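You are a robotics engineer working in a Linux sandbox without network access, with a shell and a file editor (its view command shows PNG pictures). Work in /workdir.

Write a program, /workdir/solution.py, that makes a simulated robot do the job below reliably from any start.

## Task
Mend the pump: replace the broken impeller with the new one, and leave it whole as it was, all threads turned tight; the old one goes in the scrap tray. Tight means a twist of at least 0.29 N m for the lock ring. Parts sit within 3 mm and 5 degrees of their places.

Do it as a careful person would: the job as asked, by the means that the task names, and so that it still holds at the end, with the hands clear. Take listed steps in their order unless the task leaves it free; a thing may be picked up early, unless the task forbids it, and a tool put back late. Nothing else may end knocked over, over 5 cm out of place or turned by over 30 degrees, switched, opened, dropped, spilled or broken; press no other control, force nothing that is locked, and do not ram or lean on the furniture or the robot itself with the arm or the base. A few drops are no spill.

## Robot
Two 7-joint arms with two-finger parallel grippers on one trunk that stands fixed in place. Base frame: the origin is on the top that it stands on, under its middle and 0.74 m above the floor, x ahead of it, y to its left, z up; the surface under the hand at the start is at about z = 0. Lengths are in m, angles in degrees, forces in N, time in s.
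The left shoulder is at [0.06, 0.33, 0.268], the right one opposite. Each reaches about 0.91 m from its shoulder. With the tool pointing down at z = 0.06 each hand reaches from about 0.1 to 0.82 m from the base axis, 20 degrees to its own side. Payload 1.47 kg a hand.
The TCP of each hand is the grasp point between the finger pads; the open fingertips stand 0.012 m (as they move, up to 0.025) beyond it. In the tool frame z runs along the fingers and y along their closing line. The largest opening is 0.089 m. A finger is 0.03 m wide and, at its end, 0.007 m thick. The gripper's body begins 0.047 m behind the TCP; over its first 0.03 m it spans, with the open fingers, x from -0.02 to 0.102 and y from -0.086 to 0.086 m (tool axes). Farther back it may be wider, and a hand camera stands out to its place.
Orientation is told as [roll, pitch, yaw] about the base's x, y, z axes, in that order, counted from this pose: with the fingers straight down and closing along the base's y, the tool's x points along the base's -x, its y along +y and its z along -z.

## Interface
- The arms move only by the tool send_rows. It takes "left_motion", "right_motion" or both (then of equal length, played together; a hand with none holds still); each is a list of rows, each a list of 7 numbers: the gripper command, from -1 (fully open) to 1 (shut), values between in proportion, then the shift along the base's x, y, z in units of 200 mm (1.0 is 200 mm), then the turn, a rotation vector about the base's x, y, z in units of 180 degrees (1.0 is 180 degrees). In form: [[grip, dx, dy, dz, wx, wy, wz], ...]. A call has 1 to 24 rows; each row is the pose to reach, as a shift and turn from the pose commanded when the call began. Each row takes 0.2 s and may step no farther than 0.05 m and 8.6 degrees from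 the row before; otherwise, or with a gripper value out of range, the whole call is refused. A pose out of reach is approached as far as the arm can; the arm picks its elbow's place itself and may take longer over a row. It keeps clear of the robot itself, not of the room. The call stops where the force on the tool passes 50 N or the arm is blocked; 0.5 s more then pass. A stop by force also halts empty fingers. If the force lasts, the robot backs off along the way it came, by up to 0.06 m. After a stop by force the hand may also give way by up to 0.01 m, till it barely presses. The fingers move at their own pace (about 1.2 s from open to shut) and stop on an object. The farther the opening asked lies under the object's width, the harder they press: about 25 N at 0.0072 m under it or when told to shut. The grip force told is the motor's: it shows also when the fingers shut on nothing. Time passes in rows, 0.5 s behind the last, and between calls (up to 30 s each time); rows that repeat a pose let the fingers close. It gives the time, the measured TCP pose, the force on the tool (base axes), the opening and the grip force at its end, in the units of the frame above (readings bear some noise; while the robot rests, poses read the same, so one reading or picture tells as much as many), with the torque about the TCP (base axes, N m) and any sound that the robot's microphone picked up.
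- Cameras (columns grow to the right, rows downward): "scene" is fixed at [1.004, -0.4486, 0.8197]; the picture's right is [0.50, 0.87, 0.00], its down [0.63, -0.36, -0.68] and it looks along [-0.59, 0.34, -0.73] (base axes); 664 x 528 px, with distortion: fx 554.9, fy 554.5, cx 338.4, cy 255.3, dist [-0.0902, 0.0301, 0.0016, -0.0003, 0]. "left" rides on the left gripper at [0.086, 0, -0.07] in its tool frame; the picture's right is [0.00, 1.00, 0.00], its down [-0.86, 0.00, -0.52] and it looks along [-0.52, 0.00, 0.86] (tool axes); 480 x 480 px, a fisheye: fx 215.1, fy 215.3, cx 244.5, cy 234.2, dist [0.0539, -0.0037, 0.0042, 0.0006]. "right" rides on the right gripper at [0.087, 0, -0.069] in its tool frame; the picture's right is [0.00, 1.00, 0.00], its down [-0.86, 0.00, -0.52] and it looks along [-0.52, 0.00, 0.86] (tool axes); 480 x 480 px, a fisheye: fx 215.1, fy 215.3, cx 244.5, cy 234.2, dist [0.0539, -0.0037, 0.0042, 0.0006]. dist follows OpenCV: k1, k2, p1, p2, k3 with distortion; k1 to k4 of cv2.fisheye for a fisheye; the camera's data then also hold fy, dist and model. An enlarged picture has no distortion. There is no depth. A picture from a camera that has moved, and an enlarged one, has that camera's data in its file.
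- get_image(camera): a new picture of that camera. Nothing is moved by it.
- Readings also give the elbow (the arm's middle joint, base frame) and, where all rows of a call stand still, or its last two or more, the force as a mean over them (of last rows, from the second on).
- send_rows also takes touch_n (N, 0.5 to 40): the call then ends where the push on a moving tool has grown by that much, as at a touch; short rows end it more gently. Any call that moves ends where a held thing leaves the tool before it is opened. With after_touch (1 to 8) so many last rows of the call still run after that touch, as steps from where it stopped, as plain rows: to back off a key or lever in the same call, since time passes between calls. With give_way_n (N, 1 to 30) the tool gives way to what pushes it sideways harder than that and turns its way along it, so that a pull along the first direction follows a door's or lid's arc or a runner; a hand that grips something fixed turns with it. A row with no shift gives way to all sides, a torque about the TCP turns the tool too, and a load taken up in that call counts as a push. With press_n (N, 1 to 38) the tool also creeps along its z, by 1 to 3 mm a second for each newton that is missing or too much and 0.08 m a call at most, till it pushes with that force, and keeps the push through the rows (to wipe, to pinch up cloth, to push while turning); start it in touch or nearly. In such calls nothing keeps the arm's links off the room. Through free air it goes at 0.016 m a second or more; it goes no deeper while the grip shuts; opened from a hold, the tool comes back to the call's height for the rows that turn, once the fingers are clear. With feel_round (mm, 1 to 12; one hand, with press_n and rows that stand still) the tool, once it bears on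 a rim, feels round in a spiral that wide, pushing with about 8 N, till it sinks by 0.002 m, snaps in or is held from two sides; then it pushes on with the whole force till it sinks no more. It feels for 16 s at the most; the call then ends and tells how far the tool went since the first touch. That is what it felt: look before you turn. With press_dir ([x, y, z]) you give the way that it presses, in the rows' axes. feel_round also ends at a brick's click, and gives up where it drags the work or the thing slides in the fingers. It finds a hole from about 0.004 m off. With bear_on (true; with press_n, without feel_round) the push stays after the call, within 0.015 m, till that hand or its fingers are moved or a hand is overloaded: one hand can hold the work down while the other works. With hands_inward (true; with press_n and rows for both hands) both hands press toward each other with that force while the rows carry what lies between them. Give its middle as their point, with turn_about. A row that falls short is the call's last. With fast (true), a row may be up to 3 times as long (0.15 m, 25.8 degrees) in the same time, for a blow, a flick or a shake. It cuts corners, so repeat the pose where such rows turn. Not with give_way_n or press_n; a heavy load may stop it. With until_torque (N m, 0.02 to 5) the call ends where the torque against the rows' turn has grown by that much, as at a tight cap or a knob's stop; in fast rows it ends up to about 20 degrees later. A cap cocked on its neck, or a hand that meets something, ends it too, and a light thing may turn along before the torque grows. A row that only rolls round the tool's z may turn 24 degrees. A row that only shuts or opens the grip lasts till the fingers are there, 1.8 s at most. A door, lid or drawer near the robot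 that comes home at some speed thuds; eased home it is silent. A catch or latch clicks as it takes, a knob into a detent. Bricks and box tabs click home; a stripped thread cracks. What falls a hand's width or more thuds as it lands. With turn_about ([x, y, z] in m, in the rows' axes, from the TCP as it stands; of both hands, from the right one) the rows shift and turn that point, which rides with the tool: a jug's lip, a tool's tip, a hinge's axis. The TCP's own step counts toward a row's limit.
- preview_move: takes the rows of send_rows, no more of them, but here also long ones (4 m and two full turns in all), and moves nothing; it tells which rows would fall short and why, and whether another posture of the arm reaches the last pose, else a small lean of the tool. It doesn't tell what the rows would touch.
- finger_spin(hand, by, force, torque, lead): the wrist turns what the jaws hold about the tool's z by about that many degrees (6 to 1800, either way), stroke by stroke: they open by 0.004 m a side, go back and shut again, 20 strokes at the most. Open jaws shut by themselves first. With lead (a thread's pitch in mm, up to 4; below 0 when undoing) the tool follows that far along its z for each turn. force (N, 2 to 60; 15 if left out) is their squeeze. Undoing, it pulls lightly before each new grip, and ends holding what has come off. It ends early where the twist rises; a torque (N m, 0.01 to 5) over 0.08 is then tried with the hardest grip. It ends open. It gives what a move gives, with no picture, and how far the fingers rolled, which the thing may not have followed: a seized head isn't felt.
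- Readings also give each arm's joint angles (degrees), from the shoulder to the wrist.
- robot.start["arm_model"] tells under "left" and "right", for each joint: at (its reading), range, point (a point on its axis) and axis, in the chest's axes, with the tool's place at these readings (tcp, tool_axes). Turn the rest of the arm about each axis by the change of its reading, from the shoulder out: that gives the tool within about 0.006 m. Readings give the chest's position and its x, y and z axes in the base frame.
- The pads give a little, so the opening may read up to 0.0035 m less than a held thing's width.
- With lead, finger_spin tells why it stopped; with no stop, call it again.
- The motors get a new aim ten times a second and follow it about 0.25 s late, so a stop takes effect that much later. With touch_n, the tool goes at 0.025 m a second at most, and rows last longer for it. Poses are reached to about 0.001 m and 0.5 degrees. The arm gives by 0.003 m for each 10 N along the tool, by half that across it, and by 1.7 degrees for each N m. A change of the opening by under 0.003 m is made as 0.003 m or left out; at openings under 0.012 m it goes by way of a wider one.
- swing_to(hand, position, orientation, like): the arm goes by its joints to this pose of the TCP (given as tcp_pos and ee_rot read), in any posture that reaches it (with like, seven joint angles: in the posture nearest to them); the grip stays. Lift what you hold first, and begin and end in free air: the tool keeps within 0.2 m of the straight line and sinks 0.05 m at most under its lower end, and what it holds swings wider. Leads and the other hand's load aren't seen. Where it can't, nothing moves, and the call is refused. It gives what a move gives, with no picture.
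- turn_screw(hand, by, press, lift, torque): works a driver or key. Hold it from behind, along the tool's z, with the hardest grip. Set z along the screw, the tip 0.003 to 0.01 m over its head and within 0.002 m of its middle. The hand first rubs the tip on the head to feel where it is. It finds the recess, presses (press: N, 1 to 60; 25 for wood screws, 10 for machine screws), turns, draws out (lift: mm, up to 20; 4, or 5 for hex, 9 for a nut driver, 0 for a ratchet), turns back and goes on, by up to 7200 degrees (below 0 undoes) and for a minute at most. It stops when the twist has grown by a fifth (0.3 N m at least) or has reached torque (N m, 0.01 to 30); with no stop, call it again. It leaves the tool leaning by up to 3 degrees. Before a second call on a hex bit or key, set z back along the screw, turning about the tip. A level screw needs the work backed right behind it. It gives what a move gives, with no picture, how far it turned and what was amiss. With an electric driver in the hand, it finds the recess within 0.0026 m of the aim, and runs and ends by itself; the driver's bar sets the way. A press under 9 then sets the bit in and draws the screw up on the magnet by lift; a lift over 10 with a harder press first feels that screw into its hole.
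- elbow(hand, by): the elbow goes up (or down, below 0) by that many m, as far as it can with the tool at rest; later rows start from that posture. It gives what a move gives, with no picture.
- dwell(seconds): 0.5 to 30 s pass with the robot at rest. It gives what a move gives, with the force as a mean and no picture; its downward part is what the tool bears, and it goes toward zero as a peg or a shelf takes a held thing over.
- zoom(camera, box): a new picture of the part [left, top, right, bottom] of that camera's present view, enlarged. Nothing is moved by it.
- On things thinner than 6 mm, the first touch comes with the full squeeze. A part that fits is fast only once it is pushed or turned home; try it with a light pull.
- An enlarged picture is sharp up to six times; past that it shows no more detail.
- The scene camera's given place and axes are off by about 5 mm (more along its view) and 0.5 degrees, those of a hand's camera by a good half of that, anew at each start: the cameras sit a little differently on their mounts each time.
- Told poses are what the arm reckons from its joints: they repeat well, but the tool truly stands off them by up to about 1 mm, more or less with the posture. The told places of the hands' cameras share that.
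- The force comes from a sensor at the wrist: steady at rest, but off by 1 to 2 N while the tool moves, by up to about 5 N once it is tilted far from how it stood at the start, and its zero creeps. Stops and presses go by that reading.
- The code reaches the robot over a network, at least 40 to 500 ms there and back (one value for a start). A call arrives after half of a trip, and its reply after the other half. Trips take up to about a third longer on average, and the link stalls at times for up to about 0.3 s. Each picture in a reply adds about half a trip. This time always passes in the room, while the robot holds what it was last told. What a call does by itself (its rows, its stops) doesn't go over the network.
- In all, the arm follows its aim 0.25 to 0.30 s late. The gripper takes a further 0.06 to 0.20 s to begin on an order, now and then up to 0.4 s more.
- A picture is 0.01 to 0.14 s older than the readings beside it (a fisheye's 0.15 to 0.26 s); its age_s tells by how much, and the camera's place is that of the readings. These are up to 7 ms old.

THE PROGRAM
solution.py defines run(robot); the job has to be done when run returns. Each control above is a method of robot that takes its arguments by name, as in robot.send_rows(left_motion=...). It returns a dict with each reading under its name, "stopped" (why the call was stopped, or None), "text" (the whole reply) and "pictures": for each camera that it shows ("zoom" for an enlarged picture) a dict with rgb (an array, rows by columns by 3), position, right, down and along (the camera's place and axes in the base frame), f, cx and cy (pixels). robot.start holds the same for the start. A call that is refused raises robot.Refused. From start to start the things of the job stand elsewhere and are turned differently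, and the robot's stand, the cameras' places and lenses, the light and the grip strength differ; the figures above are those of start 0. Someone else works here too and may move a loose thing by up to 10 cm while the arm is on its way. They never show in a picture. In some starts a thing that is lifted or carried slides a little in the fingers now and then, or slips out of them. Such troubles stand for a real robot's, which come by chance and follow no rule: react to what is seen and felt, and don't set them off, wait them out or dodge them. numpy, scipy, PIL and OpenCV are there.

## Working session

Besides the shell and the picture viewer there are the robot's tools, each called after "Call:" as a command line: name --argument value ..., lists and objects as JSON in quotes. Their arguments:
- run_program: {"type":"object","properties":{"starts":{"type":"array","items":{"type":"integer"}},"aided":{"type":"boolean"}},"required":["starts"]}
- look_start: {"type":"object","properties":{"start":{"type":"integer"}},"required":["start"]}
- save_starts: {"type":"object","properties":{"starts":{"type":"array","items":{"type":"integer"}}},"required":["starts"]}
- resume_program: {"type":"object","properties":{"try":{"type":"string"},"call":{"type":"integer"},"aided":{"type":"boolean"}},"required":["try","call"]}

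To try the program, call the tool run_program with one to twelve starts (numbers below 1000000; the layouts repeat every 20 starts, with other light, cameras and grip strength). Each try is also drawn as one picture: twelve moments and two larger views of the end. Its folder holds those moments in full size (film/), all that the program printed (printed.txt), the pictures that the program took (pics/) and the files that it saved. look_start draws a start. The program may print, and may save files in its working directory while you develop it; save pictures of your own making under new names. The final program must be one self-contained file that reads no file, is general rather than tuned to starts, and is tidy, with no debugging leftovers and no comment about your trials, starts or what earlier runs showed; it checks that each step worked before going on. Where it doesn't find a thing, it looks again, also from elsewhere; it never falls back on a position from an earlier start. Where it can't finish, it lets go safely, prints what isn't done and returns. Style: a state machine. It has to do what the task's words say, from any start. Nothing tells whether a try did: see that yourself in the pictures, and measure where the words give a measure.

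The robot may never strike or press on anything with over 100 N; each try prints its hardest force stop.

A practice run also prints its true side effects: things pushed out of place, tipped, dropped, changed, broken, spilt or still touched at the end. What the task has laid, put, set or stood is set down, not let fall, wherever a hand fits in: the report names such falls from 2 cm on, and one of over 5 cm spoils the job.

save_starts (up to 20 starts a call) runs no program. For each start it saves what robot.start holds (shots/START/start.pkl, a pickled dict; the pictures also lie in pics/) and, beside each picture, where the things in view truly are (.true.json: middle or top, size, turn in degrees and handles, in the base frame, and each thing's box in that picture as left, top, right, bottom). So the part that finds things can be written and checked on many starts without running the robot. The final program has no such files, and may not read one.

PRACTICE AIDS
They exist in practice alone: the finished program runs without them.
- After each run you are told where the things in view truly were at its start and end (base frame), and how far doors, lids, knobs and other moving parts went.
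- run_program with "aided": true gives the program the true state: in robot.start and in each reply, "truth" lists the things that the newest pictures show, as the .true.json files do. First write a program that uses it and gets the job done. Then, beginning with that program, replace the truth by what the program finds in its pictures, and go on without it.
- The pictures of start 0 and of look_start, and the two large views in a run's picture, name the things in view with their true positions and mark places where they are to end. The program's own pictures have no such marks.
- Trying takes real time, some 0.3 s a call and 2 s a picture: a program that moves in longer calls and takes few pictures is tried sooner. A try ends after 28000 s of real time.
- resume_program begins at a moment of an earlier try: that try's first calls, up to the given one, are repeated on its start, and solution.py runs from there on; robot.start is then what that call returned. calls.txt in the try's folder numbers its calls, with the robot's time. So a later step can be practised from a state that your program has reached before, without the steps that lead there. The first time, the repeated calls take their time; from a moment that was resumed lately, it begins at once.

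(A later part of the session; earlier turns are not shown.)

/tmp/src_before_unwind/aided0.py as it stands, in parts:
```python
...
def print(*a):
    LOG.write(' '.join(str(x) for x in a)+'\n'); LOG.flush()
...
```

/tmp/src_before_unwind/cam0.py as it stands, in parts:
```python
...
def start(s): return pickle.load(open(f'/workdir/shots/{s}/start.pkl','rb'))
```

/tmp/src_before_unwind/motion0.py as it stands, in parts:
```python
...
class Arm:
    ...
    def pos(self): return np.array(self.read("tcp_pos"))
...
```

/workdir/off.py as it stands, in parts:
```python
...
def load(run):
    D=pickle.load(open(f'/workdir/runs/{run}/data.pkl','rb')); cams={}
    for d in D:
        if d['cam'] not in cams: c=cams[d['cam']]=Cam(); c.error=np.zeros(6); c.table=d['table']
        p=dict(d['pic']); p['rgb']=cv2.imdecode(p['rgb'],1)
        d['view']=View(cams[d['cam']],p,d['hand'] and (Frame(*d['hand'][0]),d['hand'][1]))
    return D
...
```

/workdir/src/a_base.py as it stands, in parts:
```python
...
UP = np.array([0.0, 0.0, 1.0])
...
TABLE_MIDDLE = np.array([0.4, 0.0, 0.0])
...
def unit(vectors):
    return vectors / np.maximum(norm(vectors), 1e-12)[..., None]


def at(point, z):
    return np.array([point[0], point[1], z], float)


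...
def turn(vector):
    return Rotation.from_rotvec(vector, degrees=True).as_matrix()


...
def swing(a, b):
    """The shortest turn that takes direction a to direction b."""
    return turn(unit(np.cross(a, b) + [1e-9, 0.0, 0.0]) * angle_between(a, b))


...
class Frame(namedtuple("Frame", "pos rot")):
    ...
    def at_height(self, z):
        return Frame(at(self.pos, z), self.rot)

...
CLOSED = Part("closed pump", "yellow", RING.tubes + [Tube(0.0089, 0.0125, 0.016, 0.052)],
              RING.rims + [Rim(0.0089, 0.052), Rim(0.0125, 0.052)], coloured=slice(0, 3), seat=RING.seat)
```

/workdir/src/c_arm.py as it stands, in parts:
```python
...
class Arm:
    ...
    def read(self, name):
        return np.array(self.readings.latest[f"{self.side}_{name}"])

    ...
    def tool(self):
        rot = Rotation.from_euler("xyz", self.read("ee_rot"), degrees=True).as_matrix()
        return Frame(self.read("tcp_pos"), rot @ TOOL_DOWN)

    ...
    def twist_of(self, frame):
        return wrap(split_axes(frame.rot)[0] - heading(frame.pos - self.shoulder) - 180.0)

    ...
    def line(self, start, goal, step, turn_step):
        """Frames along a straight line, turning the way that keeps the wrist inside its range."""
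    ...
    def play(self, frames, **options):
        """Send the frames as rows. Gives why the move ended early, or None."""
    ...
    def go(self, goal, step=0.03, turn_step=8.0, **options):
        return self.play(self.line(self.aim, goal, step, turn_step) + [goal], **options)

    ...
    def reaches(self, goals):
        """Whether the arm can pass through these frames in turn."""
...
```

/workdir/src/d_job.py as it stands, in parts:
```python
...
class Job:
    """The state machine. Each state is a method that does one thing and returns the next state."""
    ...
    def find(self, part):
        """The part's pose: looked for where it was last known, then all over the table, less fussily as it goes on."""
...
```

View /workdir/runs/029_start7/film.png

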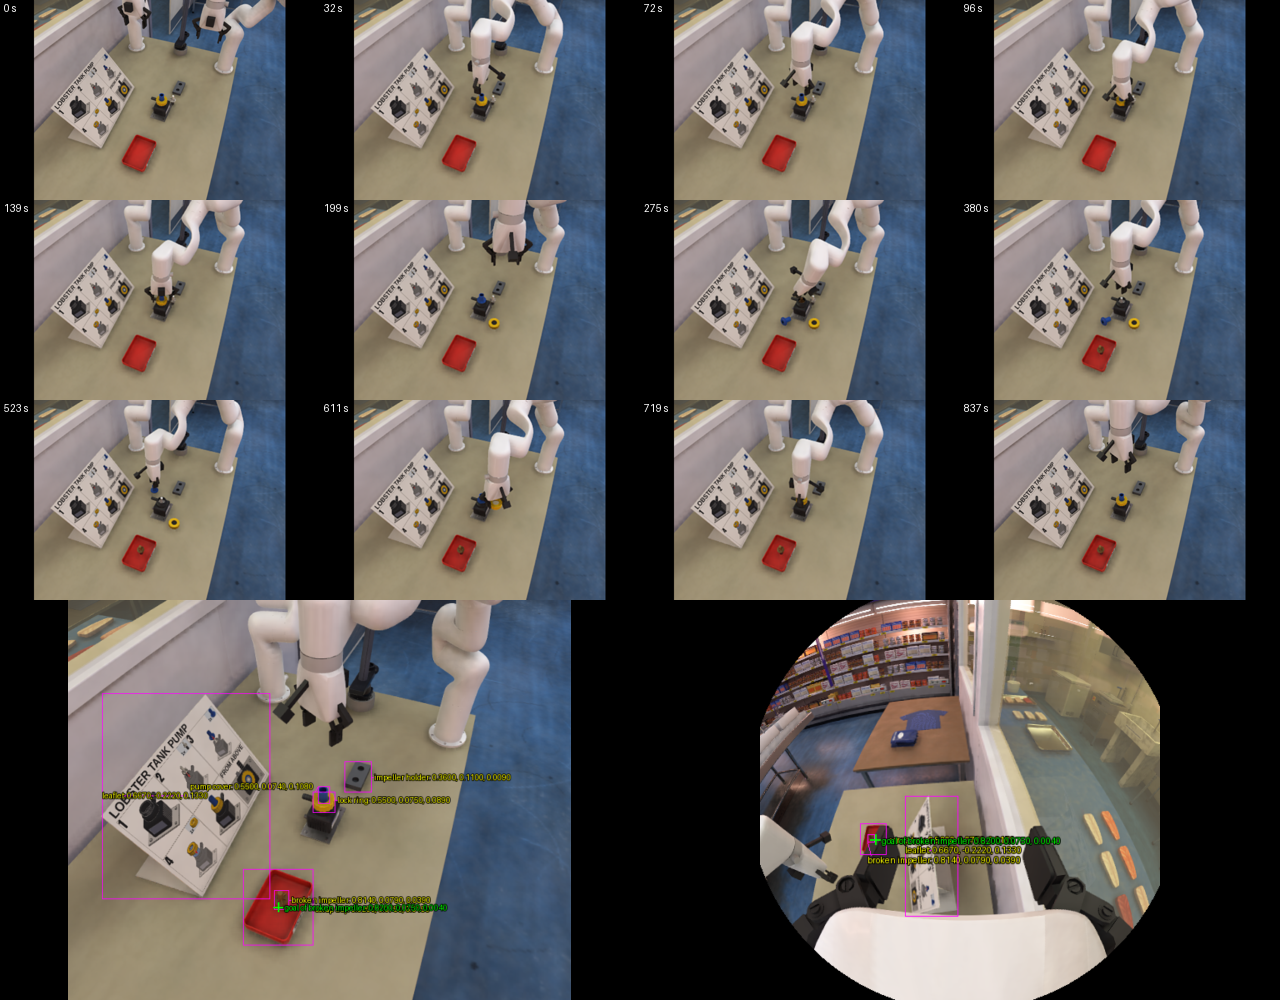

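```bash
cd /workdir && grep -l "leant" runs/*/log.txt; for f in $(grep -l "leant" runs/02*/log.txt); do echo $f; grep -m2 "leant" $f | cut -c1-200; done; head -12 runs/029_start7/calls.txt; ls runs | grep start7; python3 - <<'EOF'
import pickle,numpy as np
for s in range(20):
    d=pickle.load(open(f'/workdir/shots/{s}/start.pkl','rb'))
    print(s,[ (np.round(d[f'{a}_tcp_pos'],2).tolist(), np.round(d[f'{a}_elbow'],2).tolist(), np.round(d[f'{a}_joint angles']).astype(int).tolist()) for a in('left','right')], np.round(d['arm_model']['left']['point'][0],3))
EOF
```

```text
runs/022_start8/log.txt
runs/027_start1/log.txt
runs/029_start7/log.txt
runs/022_start8/log.txt
      ! 485.6 [0.5282, -0.053, 0.1521] [0.1, 0.7, -0.2] [-0.07, 0.05, 0.07] ['the left wrist leant on something, up to 17 N', "stopped in row 11 (left hand): the force on the tool changed by as much a
      ! 496.0 [0.53, -0.0536, 0.1347] [-0.1, 0.6, -0.6] [-0.1, 0.07, 0.08] ['the left wrist leant on something, up to 22 N', 'stops so far: 1', 'stopped in row 14 (left hand): the arm was blocked; the
runs/027_start1/log.txt
      ! 984.8 [0.4742, -0.3667, 0.6879] [-0.4, 0.7, -0.4] [0.02, -0.07, -0.06] ['the right forearm leant on something, up to 58 N', 'hardest press of base, trunk or arm so far: 58 N', 'stops so far: 1
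runs/029_start7/log.txt
      ! 6.7 [0.3907, -0.1896, 0.4625] [-0.4, 0.2, 0.0] [-0.03, -0.07, -0.02] ['the right forearm leant on something, up to 24 N', 'stops so far: 1', 'stopped in row 5 (right hand): the arm was blocked
      ! 7.7 [0.3241, 0.2206, 0.3593] [0.1, 0.0, 0.1] [0.01, 0.0, 0.0] ['the right forearm leant on something, up to 9 N', 'stops so far: 1']
1 0.5 s get_image
2 1.5 s send_rows
3 1.6 s zoom
4 2.8 s send_rows
5 5.2 s send_rows
6 6.7 s send_rows
7 7.7 s send_rows
8 8.0 s get_image
9 9.1 s send_rows
10 9.2 s zoom
11 10.3 s send_rows
12 11.8 s send_rows
010_start7
012_start7
021_start7
029_start7
0 [([0.38, 0.08, 0.4], [0.06, 0.34, 0.57], [46, -11, -7, 100, -1, 91, -141]), ([0.34, -0.2, 0.35], [0.01, -0.47, 0.53], [62, -38, -25, 126, -15, 89, -138])] [0.06 0.33 0.  ]
1 [([0.4, 0.24, 0.33], [0.05, 0.48, 0.52], [73, -37, -42, 124, -24, 86, -141]), ([0.38, -0.08, 0.32], [0.05, -0.35, 0.56], [43, -14, -5, 116, -1, 78, -141])] [0.06 0.33 0.  ]
2 [([0.32, 0.23, 0.37], [0.01, 0.49, 0.51], [64, -44, -26, 126, -18, 96, -136]), ([0.46, -0.02, 0.36], [0.13, -0.28, 0.55], [27, 6, 11, 89, -1, 85, -142])] [0.06 0.33 0.  ]
3 [([0.35, 0.4, 0.35], [-0.03, 0.21, 0.53], [-47, -39, 22, 128, 14, 89, 150]), ([0.32, 0.05, 0.39], [0.08, -0.3, 0.56], [52, -3, 4, 94, 0, 89, -124])] [0.06 0.33 0.  ]
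4 [([0.35, 0.16, 0.34], [0.03, 0.43, 0.55], [60, -30, -23, 124, -12, 84, -139]), ([0.37, -0.13, 0.37], [0.04, -0.39, 0.56], [58, -22, -20, 114, -7, 87, -140])] [0.06 0.33 0.  ]
5 [([0.33, 0.42, 0.37], [-0.04, 0.23, 0.53], [-41, -38, 14, 126, 9, 92, 151]), ([0.39, 0.02, 0.41], [0.11, -0.28, 0.56], [41, 3, 6, 83, 0, 94, -133])] [0.06 0.33 0.  ]
6 [([0.38, 0.1, 0.39], [0.04, 0.35, 0.56], [38, -16, -2, 107, -1, 89, -144]), ([0.41, -0.28, 0.39], [0.09, -0.52, 0.5], [88, -46, -47, 111, -33, 102, -137])] [0.06 0.33 0.  ]
7 [([0.32, 0.22, 0.36], [-0.0, 0.48, 0.52], [61, -42, -24, 127, -16, 92, -138]), ([0.37, -0.14, 0.38], [0.04, -0.4, 0.56], [58, -23, -20, 113, -8, 89, -140])] [0.06 0.33 0.  ]
8 [([0.39, 0.5, 0.36], [0.03, 0.28, 0.56], [-44, -21, 13, 115, 5, 85, 148]), ([0.32, 0.04, 0.39], [0.07, -0.3, 0.56], [48, -4, 7, 95, 0, 89, -125])] [0.06 0.33 0.  ]
9 [([0.38, 0.08, 0.35], [0.04, 0.34, 0.57], [35, -14, 2, 111, 0, 82, -143]), ([0.43, -0.26, 0.32], [0.09, -0.52, 0.5], [88, -46, -53, 119, -35, 92, -136])] [0.06 0.33 0.  ]
10 [([0.4, 0.44, 0.32], [0.0, 0.28, 0.56], [-32, -25, 11, 125, 5, 79, 157]), ([0.49, 0.02, 0.33], [0.17, -0.26, 0.54], [28, 16, 13, 81, -4, 84, -139])] [0.06 0.33 0.  ]
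11 [([0.37, 0.28, 0.41], [0.03, 0.49, 0.52], [68, -40, -35, 112, -22, 102, -144]), ([0.46, 0.0, 0.33], [0.14, -0.27, 0.55], [29, 9, 12, 89, -2, 82, -139])] [0.06 0.33 0.  ]
12 [([0.37, 0.13, 0.34], [0.04, 0.4, 0.56], [62, -23, -23, 119, -9, 82, -138]), ([0.35, -0.18, 0.34], [0.02, -0.45, 0.54], [61, -34, -24, 126, -13, 86, -138])] [0.06 0.33 0.  ]
13 [([0.4, 0.49, 0.38], [0.03, 0.28, 0.56], [-45, -20, 15, 112, 5, 88, 149]), ([0.39, -0.01, 0.39], [0.09, -0.3, 0.56], [40, -2, 4, 92, 0, 90, -136])] [0.06 0.33 0.  ]
14 [([0.4, 0.3, 0.32], [-0.0, 0.44, 0.54], [48, -33, -32, 127, -17, 82, -158]), ([0.38, -0.07, 0.37], [0.05, -0.34, 0.57], [42, -12, -3, 107, -1, 85, -141])] [0.06 0.33 0.  ]
15 [([0.39, 0.25, 0.34], [0.07, 0.52, 0.5], [82, -46, -45, 123, -31, 93, -134]), ([0.38, -0.08, 0.34], [0.05, -0.35, 0.57], [46, -14, -8, 114, -2, 80, -141])] [0.06 0.33 0.  ]
16 [([0.33, 0.21, 0.4], [0.02, 0.48, 0.52], [67, -40, -26, 118, -16, 98, -136]), ([0.38, -0.08, 0.31], [0.05, -0.35, 0.56], [44, -14, -5, 118, -1, 75, -141])] [0.06 0.33 0.  ]
17 [([0.41, 0.34, 0.31], [0.02, 0.51, 0.5], [64, -44, -47, 126, -30, 88, -152]), ([0.38, -0.08, 0.37], [0.05, -0.34, 0.56], [42, -13, -4, 107, -1, 85, -141])] [0.06 0.33 0.  ]
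18 [([0.21, 0.7, 0.39], [0.08, 0.3, 0.56], [-91, -15, 20, 105, 5, 89, 108]), ([0.46, 0.02, 0.36], [0.15, -0.26, 0.54], [36, 12, 6, 80, -1, 88, -138])] [0.06 0.33 0.  ]
19 [([0.36, 0.3, 0.32], [-0.02, 0.5, 0.5], [56, -46, -33, 131, -23, 89, -148]), ([0.46, -0.04, 0.36], [0.12, -0.29, 0.56], [23, 4, 13, 91, -1, 85, -144])] [0.06 0.33 0.  ]
```

```bash
cd /workdir && head -8 runs/021_start7/log.txt | cut -c1-200; head -8 runs/021_start7/calls.txt; cat src/a_base.py src/b_vision.py src/c_arm.py src/d_job.py > solution.py && cat >> solution.py <<'EOF'

def run(robot):
    np.set_printoptions(precision=0, suppress=True, linewidth=200)
    job = Job(robot); idle = job.helper
    def show(t): print(f"{t:10s}", idle.tool.pos*1000, 'tw', round(idle.twist_of(idle.tool)), idle.read('joint angles'), idle.read('elbow')*1000, [l for l in idle.readings.latest['text'].split('\n') if 'leant' in l or 'reach' in l])
    park = idle.frame((0.46, 1.1 * idle.shoulder[1], 0.72), 0.0, -70.0)
    raised = idle.aim.at_height(max(idle.aim.pos[2], 0.38)); show('start')
    for frame in (raised, idle.frame(raised.pos), park):
        fr = idle.line(idle.aim, frame, 0.03, 8.0)
        for k in range(0, len(fr), 2):
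            s = idle.play(fr[k:k+2]); show(str(k))
            if s: print(s); robot.get_image(camera='scene'); robot.get_image(camera='left'); return
EOF
```

```text
   0.0 SURVEY [6] left tcp [324.1 220.5 359.4] tw -157 gap 0.0887
    fit#0 closed pump left n1 sc 0.96 mid [552.5  69.3  89.6] tilt 0.4 ERR [ 2.5 -5.7  0.6] ttilt 0 (0.1s)
   6.8 MEASURE_PUMP [6] left tcp [324.1 220.4 359.3] tw -157 gap 0.0887
    fit#1 closed pump left n1 sc 0.98 mid [545.4  70.8  89. ] tilt 0.1 ERR [-4.6 -4.2  0. ] ttilt 0 (0.2s)
    fit#2 closed pump left n1 sc 0.97 mid [553.8  71.8  89.9] tilt 0.3 ERR [ 3.8 -3.2  0.9] ttilt 0 (0.1s)
    fit#3 closed pump left n1 sc 0.97 mid [545.6  70.8  90.2] tilt 0.1 ERR [-4.4 -4.2  1.2] ttilt 0 (0.2s)
    fit#4 closed pump left n1 sc 0.98 mid [549.3  78.5  89.9] tilt 0.2 ERR [-0.7  3.5  0.9] ttilt 0 (0.1s)
    fit#5 closed pump left n1 sc 0.97 mid [553.8  71.8  90. ] tilt 0.2 ERR [ 3.8 -3.2  1. ] ttilt 0 (0.1s)
1 0.2 s get_image
2 1.2 s send_rows
3 1.2 s zoom
4 2.4 s send_rows
5 5.0 s send_rows
6 6.8 s send_rows
7 7.8 s send_rows
8 10.7 s send_rows
```

Call:
run_program --starts '[7]' --aided true

```text
start 7: the program ran to its end; ended at 8 s after 9 calls; force stops 0; side effects: none; picture: runs/030_start7/film.png
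truly, at the start (base frame, m): new impeller middle [0.486, 0.115, 0.039], turned 131.0 degrees; pump cover middle [0.55, 0.075, 0.108], turned 180.0 degrees; lock ring middle [0.55, 0.075, 0.089], turned 180.0 degrees; pump scrap top [0.82, 0.075, 0.004], turned 180.0 degrees; impeller holder middle [0.36, 0.11, 0.009], turned 180.0 degrees; leaflet middle [0.667, -0.222, 0.133], turned -175.0 degrees
truly, at the end (base frame, m): new impeller middle [0.486, 0.115, 0.039], turned 131.0 degrees; pump cover middle [0.55, 0.075, 0.108], turned 180.0 degrees; lock ring middle [0.55, 0.075, 0.089], turned 180.0 degrees; pump scrap top [0.82, 0.075, 0.004], turned 180.0 degrees; impeller holder middle [0.36, 0.11, 0.009], turned 180.0 degrees
start      [ 367. -136.  380.] tw 148 [  58.  -23.  -20.  113.   -8.   89. -140.] [  39. -397.  557.] []
0          [ 367. -136.  380.] tw 148 [  58.  -23.  -20.  113.   -8.   89. -140.] [  39. -397.  557.] []
0          [ 367. -136.  380.] tw 111 [  51.  -22.  -14.  113.   -5.   88. -105.] [  30. -387.  559.] []
2          [ 368. -136.  380.] tw 74 [ 44. -22.  -9. 113.  -3.  88. -70.] [  23. -377.  560.] []
4          [ 368. -136.  380.] tw 37 [ 37. -21.  -4. 113.  -2.  88. -35.] [  17. -368.  560.] []
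6          [ 368. -136.  380.] tw 0 [ 31. -21.   1. 113.   0.  88.   0.] [  11. -358.  560.] []
0          [ 381. -169.  429.] tw 0 [ 31. -28.  -3. 113.  -2.  85.   1.] [ -18. -379.  551.] []
2          [ 391. -192.  466.] tw 0 [ 29. -32.  -4. 112.  -3.  82.   2.] [ -38. -388.  543.] ['the right forearm leant on something, up to 13 N']
stopped in row 2 (right hand): the arm was blocked; the commanded pose is now the measured one
```

```bash
cd /workdir && ls runs/030_start7/pics runs/030_start7/film; python3 - <<'EOF'
import cv2,glob,numpy as np
f=sorted(glob.glob('/workdir/runs/030_start7/pics/*.png'))
ims=[cv2.resize(cv2.imread(x),(700,560)) for x in f[-4:]]
print(f[-4:])
while len(ims)<4: ims.append(ims[0]*0)
cv2.imwrite('/workdir/view/a.png',np.vstack([np.hstack(ims[:2]),np.hstack(ims[2:])]))
EOF
python3 - <<'EOF'
import pickle,numpy as np
d=pickle.load(open('/workdir/shots/7/start.pkl','rb'))
m=d['arm_model']['right']
for k in m: print(k,np.round(m[k],3).tolist())
EOF
```

```text
runs/030_start7/film:
00_0s.png
01_0s.png
02_5s.png
03_5s.png
04_5s.png
05_5s.png
06_7s.png
07_7s.png
08_7s.png
09_7s.png
10_8s.png
11_8s.png

runs/030_start7/pics:
000_left.json
000_left.png
000_right.json
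000_right.png
000_scene.json
000_scene.png
009_scene.json
009_scene.png
010_left.json
010_left.png
['/workdir/runs/030_start7/pics/000_right.png', '/workdir/runs/030_start7/pics/000_scene.png', '/workdir/runs/030_start7/pics/009_scene.png', '/workdir/runs/030_start7/pics/010_left.png']
at [58.05, -22.88, -19.71, 112.89, -7.55, 88.83, -140.02]
range [[-175.0, 175.0], [-116.0, 118.0], [-175.0, 175.0], [-3.0, 181.0], [-175.0, 175.0], [-95.0, 178.0], [-175.0, 175.0]]
point [[0.06, -0.33, 0.0], [0.06, -0.33, 0.0], [-0.0, -0.427, 0.27], [0.039, -0.397, 0.289], [0.309, -0.184, 0.359], [0.309, -0.184, 0.359], [0.367, -0.136, 0.262]]
axis [[0.0, 0.0, 1.0], [-0.848, 0.529, 0.0], [-0.206, -0.33, 0.921], [-0.634, 0.762, 0.131], [0.766, 0.642, -0.021], [-0.642, 0.767, -0.0], [-0.0, -0.001, -1.0]]Traceback (most recent call last):
  File "<stdin>", line 4, in <module>
    return _wrapfunc(a, 'round', decimals=decimals, out=out)
    return _wrapit(obj, method, *args, **kwds)
    result = getattr(arr, method)(*args, **kwds)
numpy._core._exceptions._UFuncOutputCastingError: Cannot cast ufunc 'multiply' output from dtype('float64') to dtype('bool') with casting rule 'same_kind'
```

View /workdir/view/a.png

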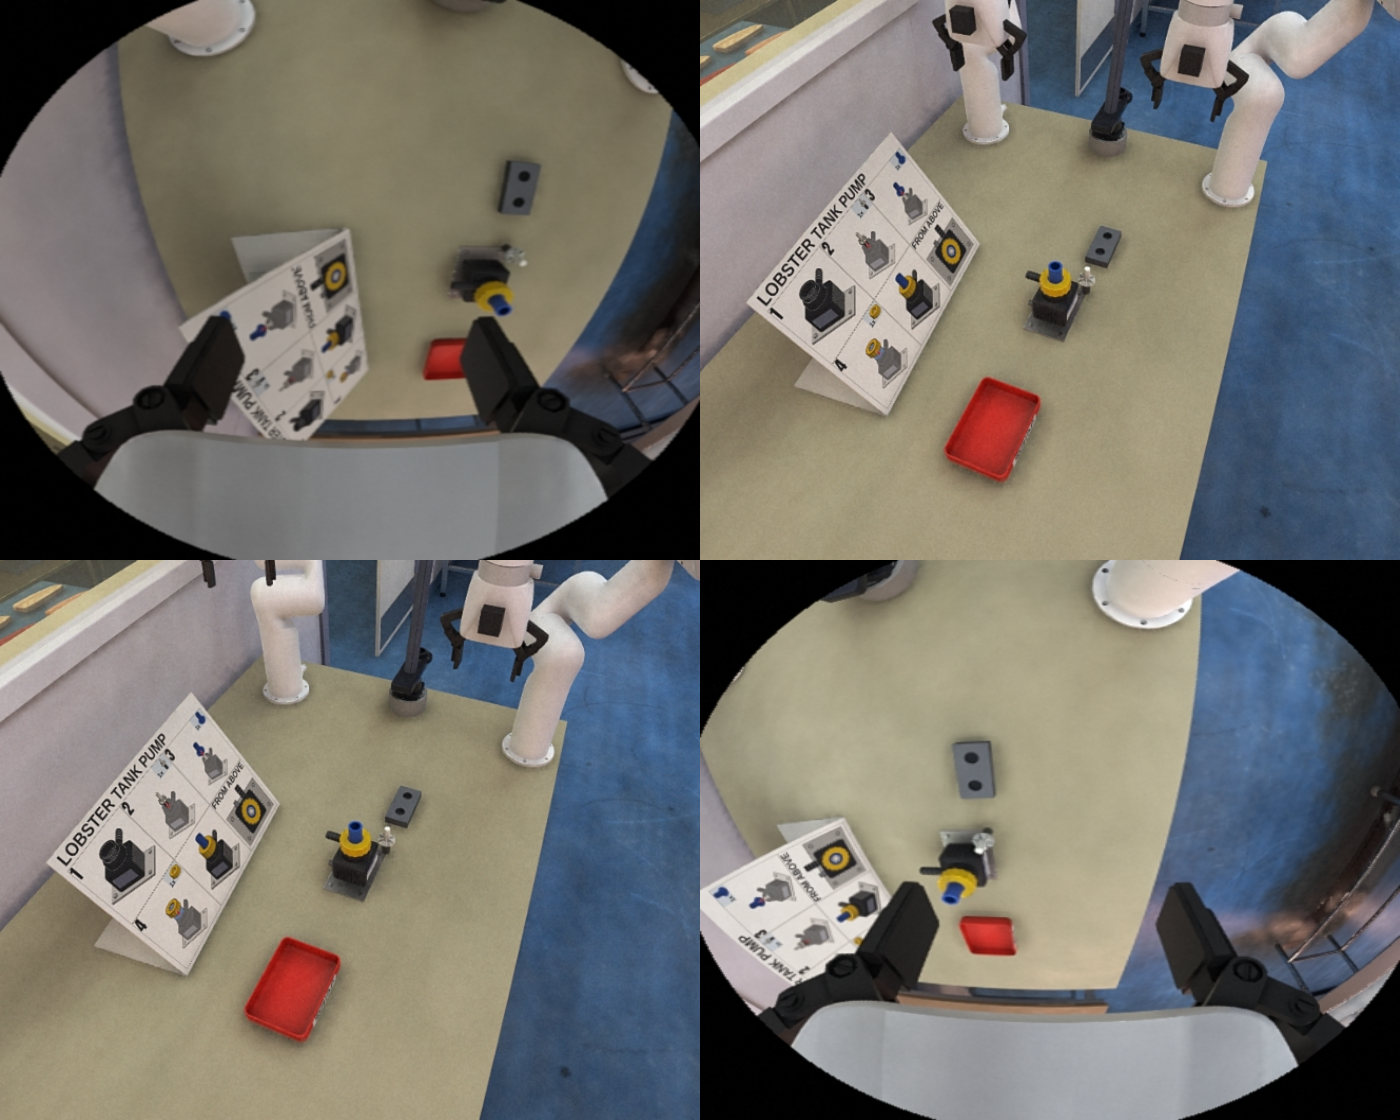

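```bash
cd /workdir && grep -v "None\|seen\|^left_\|^right_" runs/028_start9/printed.txt | cut -c1-170 | tail -22; cat src/a_base.py src/b_vision.py src/c_arm.py src/d_job.py > solution.py && cat >> solution.py <<'EOF'

def run(robot):
    np.set_printoptions(precision=0, suppress=True, linewidth=200)
    job = Job(robot)
    pose = job.find(CLOSED)
    main, idle = (job.main, job.helper) if pose.foot[1] > -0.02 else (job.helper, job.main)
    def show(a, t): print(f"{t:8s} {a.readings.latest['t']:.0f}", a.tool.pos*1000, 'tw', round(a.twist_of(a.tool)), a.read('joint angles'), a.read('elbow')*1000, [l[:90] for l in a.readings.latest['text'].split('\n') if 'leant' in l or 'reach' in l] or '')
    def elbow(a): a.readings.latest = robot.elbow(hand=a.side, by=0.3); show(a, 'elbow')
    park = idle.frame(idle.shoulder + (0.44, 0.0, 0.72), 0.0, -70.0)
    show(idle, 'start'); z = max(idle.aim.pos[2], 0.38)
    for frame in (idle.aim.at_height(z), idle.frame(at(idle.aim.pos, z)), idle.frame(idle.shoulder + (0.44, 0, z)), park):
        fr = idle.line(idle.aim, frame, 0.03, 8.0); ys = []
        for k in range(0, len(fr), 2):
            s = idle.play(fr[k:k+2]); ys.append(round(idle.read('elbow')[1]*1000))
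            if s: print(s); break
        show(idle, 'at'); print('      y', ys)
    elbow(idle)
    a = main
    a.go(a.frame(at(pose.foot, .33), math.copysign(120, a.twist_of(a.aim)))); show(a, 'over'); elbow(a)
    a.go(a.frame(at(pose.foot, .33), 0)); show(a, 'tw0'); elbow(a)
    for tw in (120, -120, 0): a.go(a.frame(at(pose.foot, .33), tw)); show(a, 'tw')
    for d, b in ((.28, 10), (.6, 10), (.28, 45), (.6, 45)):
        a.go(a.frame(a.shoulder + turn(UP * -a.sense * b) @ [d, 0, .33])); show(a, f'{d} {b}')
    a.go(a.frame(at(pose.foot, .33), 0)); show(a, 'back'); elbow(a)
EOF
```

```text
range [[-175.0, 175.0], [-116.0, 118.0], [-175.0, 175.0], [-3.0, 181.0], [-175.0, 175.0], [-95.0, 178.0], [-175.0, 175.0]]
axis [[0.0, 0.0, 1.0], [-1.0, 0.04, 0.0], [-0.03, -0.71, 0.7], [-0.58, 0.58, 0.57], [0.73, 0.69, 0.03], [-0.69, 0.73, 0.0], [-0.0, 0.0, -1.0]]
at [87.54, -45.6, -53.04, 119.34, -34.7, 91.81, -136.5]
start                  t 9.3 [ 426.5 -264.8  323.1] bear 10 tw 170 [  87.5  -45.6  -53.   119.3  -34.7   91.8 -136.5] [  94.  -518.8  496.1]
over pump              t 14.1 [549.3 -75.8 329.4] bear 27 tw 0 [ 76.8  28.4 -67.8  80.2  25.9  88.5 -16.5] [ 142.9 -187.9  516. ]
elbow                  t 21.4 [549.4 -75.3 329.7] bear 27 tw 0 [ 61.5  19.2 -42.8  80.9  12.8  84.9  -8.4] [ 155.1 -229.8  531.9]
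after                  t 27.4 [549.3 -75.4 329.9] bear 27 tw 0 [ 58.5  18.3 -38.6  81.   11.2  84.6  -7.3] [ 156.1 -236.   533. ]
120 -50                t 32.0 [ 456.5 -277.6  329.4] bear 8 tw 120 [ 105.   -34.7  -97.8   96.    10.3  102.8 -114.1] [ 155.2 -483.1  505.1]
back                   t 36.7 [549.6 -75.6 329.8] bear 27 tw 0 [ 57.1  18.1 -37.   80.9  10.8  84.7  -6.8] [ 158.  -237.1  533.1]
elbow                  t 43.6 [549.7 -75.2 329.1] bear 27 tw 0 [ 56.6  18.  -36.3  81.   10.5  84.5  -6.7] [ 157.9 -238.1  534. ]
-120 -50               t 56.0 [ 457.  -277.5  329.9] bear 8 tw -120 [ 57.4  13.2 -34.   94.2 -28.1 110.6 132.6] [ 144.1 -253.9  543. ]
back                   t 62.3 [549.2 -74.8 329.7] bear 28 tw 0 [ 59.4  18.4 -39.8  81.3  11.9  84.4  -7.7] [ 155.  -234.9  532.8]
elbow                  t 69.2 [549.3 -75.2 330. ] bear 28 tw 0 [ 58.4  18.4 -38.6  80.9  11.4  84.7  -7.4] [ 157. -235.  533.]
90 30                  t 78.6 [ 456.3 -277.7  329.5] bear 8 tw 90 [ 63.5 -14.1 -34.2 114.8 -35.3  90.5 -62.6] [  73.  -369.1  563. ]
back                   t 82.1 [549.7 -75.6 330.3] bear 27 tw 0 [ 60.5  18.8 -41.6  81.   12.6  84.8  -8.3] [ 155. -232.  533.]
elbow                  t 89.0 [549.3 -75.9 330.1] bear 27 tw 0 [ 59.9  18.5 -40.6  81.1  12.1  84.7  -8.1] [ 155.  -233.9  533.1]
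near                   t 98.2 [ 255.1 -228.5  329.4] bear 27 tw 0 [ 60.8 -56.  -18.5 139.7 -15.1  94.6  21.2] [ -31. -526.  473.]
elbow                  t 99.5 [ 255.4 -228.5  329.7] bear 27 tw 0 [ 39.  -52.   -6.7 140.2  -5.2  91.6   7. ] [ -91.  -459.9  489.9]
back                   t 102.8 [549.9 -75.8 329.6] bear 27 tw 0 [ 37.1  15.4 -11.8  81.1   3.2  83.8  -2.3] [ 168. -262.  537.]
t: 109.9

swung                  t 109.9 [549.1 -75.2 399.9] bear 28 tw 0 [27.5 18.9 -0.1 64.2  0.1 96.9 -0.2] [ 188.  -263.   527.7]
```

Call:
run_program --starts '[7,0,1,3]' --aided true

```text
start 7: the program ran to its end; ended at 48 s after 32 calls; force stops 0; side effects: none; picture: runs/031_start7/film.png
truly, at the start (base frame, m): new impeller middle [0.486, 0.115, 0.039], turned 131.0 degrees; pump cover middle [0.55, 0.075, 0.108], turned 180.0 degrees; lock ring middle [0.55, 0.075, 0.089], turned 180.0 degrees; pump scrap top [0.82, 0.075, 0.004], turned 180.0 degrees; impeller holder middle [0.36, 0.11, 0.009], turned 180.0 degrees; leaflet middle [0.667, -0.222, 0.133], turned -175.0 degrees
truly, at the end (base frame, m): new impeller middle [0.486, 0.115, 0.039], turned 131.0 degrees; pump cover middle [0.55, 0.075, 0.108], turned 180.0 degrees; lock ring middle [0.55, 0.075, 0.089], turned 180.0 degrees; pump scrap top [0.82, 0.075, 0.004], turned 180.0 degrees; impeller holder middle [0.36, 0.11, 0.009], turned 180.0 degrees; leaflet middle [0.667, -0.222, 0.133], turned -175.0 degrees; scrap tray middle [0.82, 0.075, 0.015], turned 180.0 degrees
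start    1 [ 367. -136.  380.] tw 148 [  58.  -23.  -20.  113.   -8.   89. -140.] [  39. -397.  557.] 
at       2 [ 367. -136.  380.] tw 148 [  58.  -23.  -20.  113.   -8.   89. -140.] [  39. -397.  557.] 
      y [-397]
at       6 [ 368. -136.  380.] tw 0 [ 31. -21.   1. 113.   0.  88.  -0.] [  11. -358.  560.] 
      y [-387, -377, -368, -358]
at       10 [ 500. -331.  380.] tw 0 [ 16.  -7. -15.  99.  -2.  88.   2.] [  80. -338.  565.] 
      y [-356, -350, -344, -338]
at       16 [ 500. -330.  720.] tw 0 [ 17. -33. -10. 102. -16.  42.  10.] [ -49. -373.  541.] 
      y [-352, -360, -366, -369, -370, -373]
elbow    17 [ 500. -330.  720.] tw 0 [ 17. -33. -10. 102. -16.  41.  10.] [ -50. -373.  541.] ['right hand out of reach, approached as far as the arm can: row 1']
over     20 [552.  69. 330.] tw -120 [  55.   19.  -34.   80.   10.   85. -127.] [162. 236. 531.] 
elbow    21 [552.  70. 330.] tw -120 [  55.   19.  -34.   80.   10.   85. -127.] [162. 236. 532.] ['left hand out of reach, approached as far as the arm can: row 1']
tw0      23 [552.  69. 330.] tw 0 [ 68.  23. -53.  79.  19.  86. -12.] [153. 211. 525.] 
elbow    24 [552.  70. 330.] tw 0 [ 63.  21. -45.  80.  15.  86.  -9.] [156. 223. 529.] ['left hand out of reach, approached as far as the arm can: row 1']
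tw       26 [552.  69. 330.] tw 120 [ 74.  27. -63.  79.  24.  88. 105.] [148. 194. 518.] 
tw       30 [552.  70. 330.] tw -120 [  48.   17.  -25.   80.    7.   84. -125.] [165. 247. 534.] 
tw       32 [552.  69. 330.] tw 0 [ 61.  20. -42.  79.  14.  86.  -9.] [158. 226. 529.] 
0.28 10  35 [335. 282. 330.] tw 0 [ 55. -47. -29. 133. -21.  91.  25.] [-24. 495. 501.] 
0.6 10   38 [651. 226. 330.] tw 0 [ 40.  35. -51.  63.  26.  93. -14.] [235. 235. 489.] 
0.28 45  42 [257. 132. 330.] tw 0 [ 76. -43. -21. 134. -14.  88.  17.] [ 40. 494. 516.] 
0.6 45   45 [485. -95. 330.] tw 0 [ 68.  31. -37.  63.  18.  91.  -9.] [159. 168. 497.] 
back     47 [551.  70. 330.] tw 0 [ 63.  21. -45.  80.  15.  86. -10.] [156. 223. 528.] 
elbow    48 [551.  69. 330.] tw 0 [ 47.  17. -24.  80.   7.  84.  -4.] [166. 247. 534.] ['left hand out of reach, approached as far as the arm can: row 1']

start 0: the program ran to its end; ended at 58 s after 33 calls; force stops 0; side effects: none; picture: runs/031_start0/film.png
truly, at the start (base frame, m): new impeller middle [0.673, -0.264, 0.035], turned -25.0 degrees; pump cover middle [0.55, -0.075, 0.108], turned 0.0 degrees; lock ring middle [0.55, -0.075, 0.089], turned 0.0 degrees; pump scrap top [0.28, -0.075, 0.004], turned 0.0 degrees; leaflet middle [0.534, 0.17, 0.133], turned 4.0 degrees; scrap tray middle [0.28, -0.075, 0.015], turned 0.0 degrees; impeller holder middle [0.623, -0.22, 0.009], turned -15.0 degrees
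truly, at the end (base frame, m): new impeller middle [0.673, -0.264, 0.035], turned -25.0 degrees; pump cover middle [0.55, -0.075, 0.108], turned 0.0 degrees; lock ring middle [0.55, -0.075, 0.089], turned 0.0 degrees; pump scrap top [0.28, -0.075, 0.004], turned 0.0 degrees; leaflet middle [0.534, 0.17, 0.133], turned 4.0 degrees; impeller holder middle [0.623, -0.22, 0.009], turned -15.0 degrees; scrap tray middle [0.28, -0.075, 0.015], turned 0.0 degrees
start    2 [384.  77. 404.] tw -142 [  46.  -11.   -7.  100.   -1.   91. -141.] [ 60. 339. 566.] 
at       4 [384.  77. 404.] tw -142 [  46.  -11.   -7.  100.   -1.   91. -141.] [ 60. 339. 566.] 
      y [339]
at       9 [384.  77. 403.] tw 0 [ 32. -11.   5. 100.   1.  91.  -1.] [ 52. 329. 566.] 
      y [337, 334, 332, 329]
at       16 [500. 330. 404.] tw 0 [ 14.  -6. -13.  94.  -1.  92.   1.] [ 84. 336. 565.] 
      y [336, 339, 339, 338, 336]
at       23 [500. 330. 720.] tw 0 [ 14. -33.  -8. 102. -13.  41.   9.] [-51. 365. 542.] 
      y [345, 357, 363, 366, 366, 365]
elbow    25 [500. 329. 720.] tw 0 [ 14. -33.  -8. 102. -13.  41.   9.] [-51. 365. 542.] ['left hand out of reach, approached as far as the arm can: row 1']
over     28 [550. -72. 330.] tw 120 [  55.   18.  -35.   81.   10.   84. -127.] [ 159. -238.  533.] 
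elbow    29 [550. -72. 330.] tw 120 [  55.   18.  -35.   81.   10.   84. -127.] [ 159. -239.  533.] ['right hand out of reach, approached as far as the arm can: row 1']
tw0      31 [551. -72. 330.] tw 0 [ 68.  22. -53.  80.  18.  86. -11.] [ 151. -214.  527.] 
elbow    32 [550. -72. 330.] tw 0 [ 62.  20. -43.  80.  14.  85.  -9.] [ 156. -228.  531.] ['right hand out of reach, approached as far as the arm can: row 1']
tw       35 [550. -72. 330.] tw 120 [  50.   17.  -27.   81.    8.   84. -125.] [ 163. -246.  535.] 
tw       38 [550. -73. 330.] tw -120 [ 74.  26. -62.  80.  23.  88. 106.] [ 147. -199.  521.] 
tw       41 [550. -73. 330.] tw 0 [ 60.  19. -41.  80.  12.  85.  -8.] [ 156. -231.  532.] 
0.28 10  44 [ 335. -281.  330.] tw 0 [ 55. -47. -28. 133. -21.  90.  24.] [ -25. -494.  501.] 
0.6 10   47 [ 652. -226.  330.] tw 0 [ 40.  35. -51.  63.  27.  93. -14.] [ 235. -235.  489.] 
0.28 45  51 [ 258. -132.  330.] tw 0 [ 76. -43. -21. 133. -14.  88.  16.] [  40. -493.  517.] 
0.6 45   54 [485.  94. 330.] tw 0 [ 66.  30. -34.  63.  16.  91.  -8.] [ 161. -172.  499.] 
back     57 [550. -73. 330.] tw 0 [ 63.  20. -45.  80.  14.  85.  -9.] [ 154. -226.  531.] 
elbow    58 [550. -73. 330.] tw 0 [ 48.  17. -26.  81.   7.  84.  -5.] [ 163. -248.  535.] ['right hand out of reach, approached as far as the arm can: row 1']

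start 1: the program ran to its end; ended at 51 s after 33 calls; force stops 0; side effects: none; picture: runs/031_start1/film.png
truly, at the start (base frame, m): new impeller middle [0.38, -0.03, 0.035], turned 90.0 degrees; pump cover middle [0.45, 0.075, 0.108], turned -180.0 degrees; lock ring middle [0.45, 0.075, 0.089], turned -180.0 degrees; pump scrap top [0.72, 0.075, 0.004], turned -180.0 degrees; leaflet middle [0.59, -0.211, 0.133], turned 173.0 degrees; impeller holder middle [0.26, 0.11, 0.009], turned -180.0 degrees
truly, at the end (base frame, m): new impeller middle [0.38, -0.03, 0.035], turned 90.0 degrees; pump cover middle [0.45, 0.075, 0.108], turned -180.0 degrees; lock ring middle [0.45, 0.075, 0.089], turned -180.0 degrees; pump scrap top [0.72, 0.075, 0.004], turned -180.0 degrees; impeller holder middle [0.26, 0.11, 0.009], turned -180.0 degrees; leaflet middle [0.59, -0.211, 0.133], turned 173.0 degrees; scrap tray middle [0.72, 0.075, 0.015], turned -180.0 degrees
start    1 [383. -80. 321.] tw 142 [  43.  -14.   -5.  116.   -1.   78. -141.] [  49. -347.  565.] 
at       3 [383. -81. 379.] tw 142 [  43.  -13.   -5.  106.   -1.   87. -141.] [  53. -343.  565.] 
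      y [-343]
at       7 [383. -81. 380.] tw 0 [ 28. -13.   8. 105.   2.  88.  -2.] [  44. -330.  565.] 
      y [-340, -336, -333, -330]
at       13 [ 500. -330.  380.] tw 0 [ 10.  -7. -10.  99.  -1.  88.   1.] [  78. -336.  565.] 
      y [-336, -338, -337, -336, -336]
at       20 [ 499. -330.  720.] tw 0 [ 11. -33.  -6. 102. -10.  41.   7.] [ -52. -358.  543.] 
      y [-342, -352, -356, -358, -359, -358]
elbow    21 [ 499. -330.  720.] tw 0 [ 11. -33.  -6. 102. -10.  41.   7.] [ -52. -358.  542.] ['right hand out of reach, approached as far as the arm can: row 1']
over     23 [447.  76. 330.] tw -120 [  78.   -4.  -43.  104.   -3.   80. -118.] [ 98. 322. 563.] 
elbow    24 [447.  77. 330.] tw -120 [  78.   -5.  -43.  104.   -3.   80. -118.] [ 98. 323. 563.] ['left hand out of reach, approached as far as the arm can: row 1']
tw0      26 [447.  77. 330.] tw 0 [ 68.  -4. -34. 104.  -2.  79.   2.] [ 95. 320. 563.] 
elbow    27 [447.  77. 330.] tw 0 [ 68.  -4. -34. 104.  -2.  79.   2.] [ 95. 320. 563.] ['left hand out of reach, approached as far as the arm can: row 1']
tw       29 [448.  77. 330.] tw 120 [ 60.  -4. -26. 104.  -2.  80. 121.] [ 94. 316. 563.] 
tw       33 [447.  77. 330.] tw -120 [  58.   -4.  -24.  104.   -1.   79. -119.] [ 93. 317. 564.] 
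tw       35 [448.  78. 330.] tw 0 [ 51.  -3. -18. 104.  -1.  80.   1.] [ 93. 314. 563.] 
0.28 10  38 [336. 282. 330.] tw 0 [ 41. -43. -21. 133. -14.  88.  16.] [-50. 452. 517.] 
0.6 10   41 [651. 226. 330.] tw 0 [ 32.  31. -35.  63.  17.  91.  -9.] [235. 257. 497.] 
0.28 45  44 [258. 133. 330.] tw 0 [ 60. -40. -10. 134.  -7.  86.   8.] [ -6. 464. 525.] 
0.6 45   48 [484. -94. 330.] tw 0 [ 54.  28. -14.  64.   7.  89.  -3.] [176. 190. 503.] 
back     50 [447.  78. 330.] tw 0 [ 52.  -4. -18. 104.  -1.  79.   1.] [ 92. 315. 564.] 
elbow    51 [447.  77. 330.] tw 0 [ 52.  -3. -18. 104.  -1.  79.   1.] [ 93. 315. 564.] ['left hand out of reach, approached as far as the arm can: row 1']

start 3: the program ran to its end; ended at 52 s after 36 calls; force stops 0; side effects: none; picture: runs/031_start3/film.png
truly, at the start (base frame, m): new impeller middle [0.34, 0.059, 0.035], turned 92.0 degrees; pump cover middle [0.275, 0.15, 0.108], turned -90.0 degrees; lock ring middle [0.275, 0.15, 0.089], turned -90.0 degrees; pump scrap top [0.275, 0.42, 0.004], turned -90.0 degrees; scrap tray middle [0.275, 0.42, 0.015], turned -90.0 degrees; leaflet middle [0.54, 0.147, 0.133], turned -75.0 degrees; impeller holder middle [0.24, -0.04, 0.009], turned -90.0 degrees
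truly, at the end (base frame, m): new impeller middle [0.34, 0.059, 0.035], turned 92.0 degrees; pump cover middle [0.275, 0.15, 0.108], turned -90.0 degrees; lock ring middle [0.275, 0.15, 0.089], turned -90.0 degrees; pump scrap top [0.275, 0.42, 0.004], turned -90.0 degrees; leaflet middle [0.54, 0.147, 0.133], turned -75.0 degrees; impeller holder middle [0.24, -0.04, 0.009], turned -90.0 degrees; scrap tray middle [0.275, 0.42, 0.015], turned -90.0 degrees
start    1 [316.  51. 388.] tw 124 [  52.   -3.    4.   94.    0.   89. -124.] [  81. -297.  563.] 
at       2 [316.  51. 388.] tw 124 [  52.   -3.    4.   94.    0.   89. -124.] [  81. -297.  563.] 
      y [-297]
at       6 [316.  51. 387.] tw 0 [47. -2.  8. 94.  0. 89. -0.] [  81. -296.  563.] 
      y [-297, -296, -296, -296]
at       14 [ 500. -330.  388.] tw 0 [ 23.  -7. -21.  97.  -2.  89.   2.] [  81. -342.  565.] 
      y [-318, -333, -343, -351, -351, -349, -344, -342]
at       20 [ 500. -330.  719.] tw 0 [ 20. -34. -11. 102. -19.  42.  12.] [ -48. -381.  541.] 
      y [-356, -367, -377, -381, -382, -381]
elbow    21 [ 500. -330.  720.] tw 0 [ 20. -34. -11. 102. -19.  42.  12.] [ -49. -381.  540.] ['right hand out of reach, approached as far as the arm can: row 1']
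over     24 [272. 149. 330.] tw 120 [ -5. -48.  29. 133.  21.  91.  95.] [-122.  287.  500.] 
elbow    26 [272. 150. 330.] tw 120 [ 24. -40.  11. 134.   7.  86. 112.] [-82. 381. 525.] ['left hand out of reach, approached as far as the arm can: row 1']
tw0      28 [272. 150. 330.] tw 0 [ 56. -40. -10. 134.  -7.  86.   8.] [-17. 459. 525.] 
elbow    29 [272. 150. 330.] tw 0 [ 56. -40. -10. 134.  -7.  86.   8.] [-17. 459. 525.] ['left hand out of reach, approached as far as the arm can: row 1']
tw       31 [272. 149. 331.] tw 120 [ 23. -40.  12. 134.   8.  86. 111.] [-83. 379. 524.] 
tw       34 [272. 150. 330.] tw -120 [ 89. -49. -31. 133. -22.  92. -93.] [ 84. 523. 494.] 
tw       36 [272. 150. 330.] tw 0 [ 55. -40. -10. 134.  -6.  86.   8.] [-18. 458. 525.] 
0.28 10  38 [336. 282. 331.] tw 0 [ 40. -43. -20. 134. -13.  87.  16.] [-53. 449. 517.] 
0.6 10   41 [651. 226. 330.] tw 0 [ 30.  30. -33.  63.  16.  91.  -8.] [235. 260. 498.] 
0.28 45  45 [258. 132. 330.] tw 0 [ 59. -40. -10. 134.  -6.  86.   7.] [ -9. 462. 526.] 
0.6 45   48 [484. -95. 330.] tw 0 [ 54.  28. -13.  64.   6.  89.  -3.] [177. 191. 504.] 
back     51 [272. 150. 330.] tw 0 [ 58. -41. -12. 134.  -8.  86.   9.] [-12. 465. 523.] 
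elbow    52 [272. 150. 330.] tw 0 [ 58. -41. -12. 134.  -8.  86.   9.] [-12. 464. 524.] ['left hand out of reach, approached as far as the arm can: row 1']
```

```bash
cd /workdir && grep -n " 56[0-9]\.\| 55[0-9]\." runs/029_start3/calls.txt | tail -12; cat src/a_base.py src/b_vision.py src/c_arm.py src/d_job.py > solution.py && cat >> solution.py <<'EOF'

def run(robot):
    np.set_printoptions(precision=0, suppress=True, linewidth=200)
    robot.start['arm_model'] = {'left': {'point': [[.06, .33, 0]]}, 'right': {'point': [[.06, -.33, 0]]}}
    robot.start['pictures'] = {c: robot.get_image(camera=c)['pictures'][c] for c in ('left', 'right', 'scene')}
    job = Job(robot); a = job.main; a.command = 1.0
    def show(t): print(f"{t:8s} {a.readings.latest['t']:.0f}", a.tool.pos*1000, 'tw', round(a.twist_of(a.tool)), a.gap, a.read('joint angles'), a.read('elbow')*1000, [l[:130] for l in a.readings.latest['text'].split('\n') if 'leant' in l or 'reach' in l] or '')
    def elbow(): a.readings.latest = robot.elbow(hand=a.side, by=0.3); a.aim = a.tool; show('elbow')
    show('start')
    home = a.frame(at(a.shoulder + 0.55 * unit(TABLE_MIDDLE - a.shoulder), .33))
    for name, fr in (('up', [a.aim.at_height(.19)]), ('untwist', [a.frame(a.aim.pos)]), ('home', [home]), ('lean0', [a.frame(a.aim.pos, a.twist_of(a.aim))]), ('tw0', [a.frame(a.aim.pos, 0, -50)])):
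        print(name, a.reaches(fr))
    elbow(); a.go(a.aim.at_height(.19)); show('up'); elbow(); a.go(a.aim.at_height(.33)); show('up'); elbow()
    a.go(home); show('home'); elbow()
    a.swing(home.at_height(.42)); show('swing')
EOF
```

```text
432:432 556.2 s send_rows
433:433 557.2 s send_rows
434:434 558.2 s send_rows
435:435 559.2 s send_rows
436:436 560.2 s send_rows
437:437 561.8 s send_rows
438:438 563.6 s send_rows
439:439 565.2 s send_rows
440:440 566.8 s send_rows
441:441 567.6 s send_rows
442:442 568.4 s send_rows
443:443 569.2 s send_rows
```

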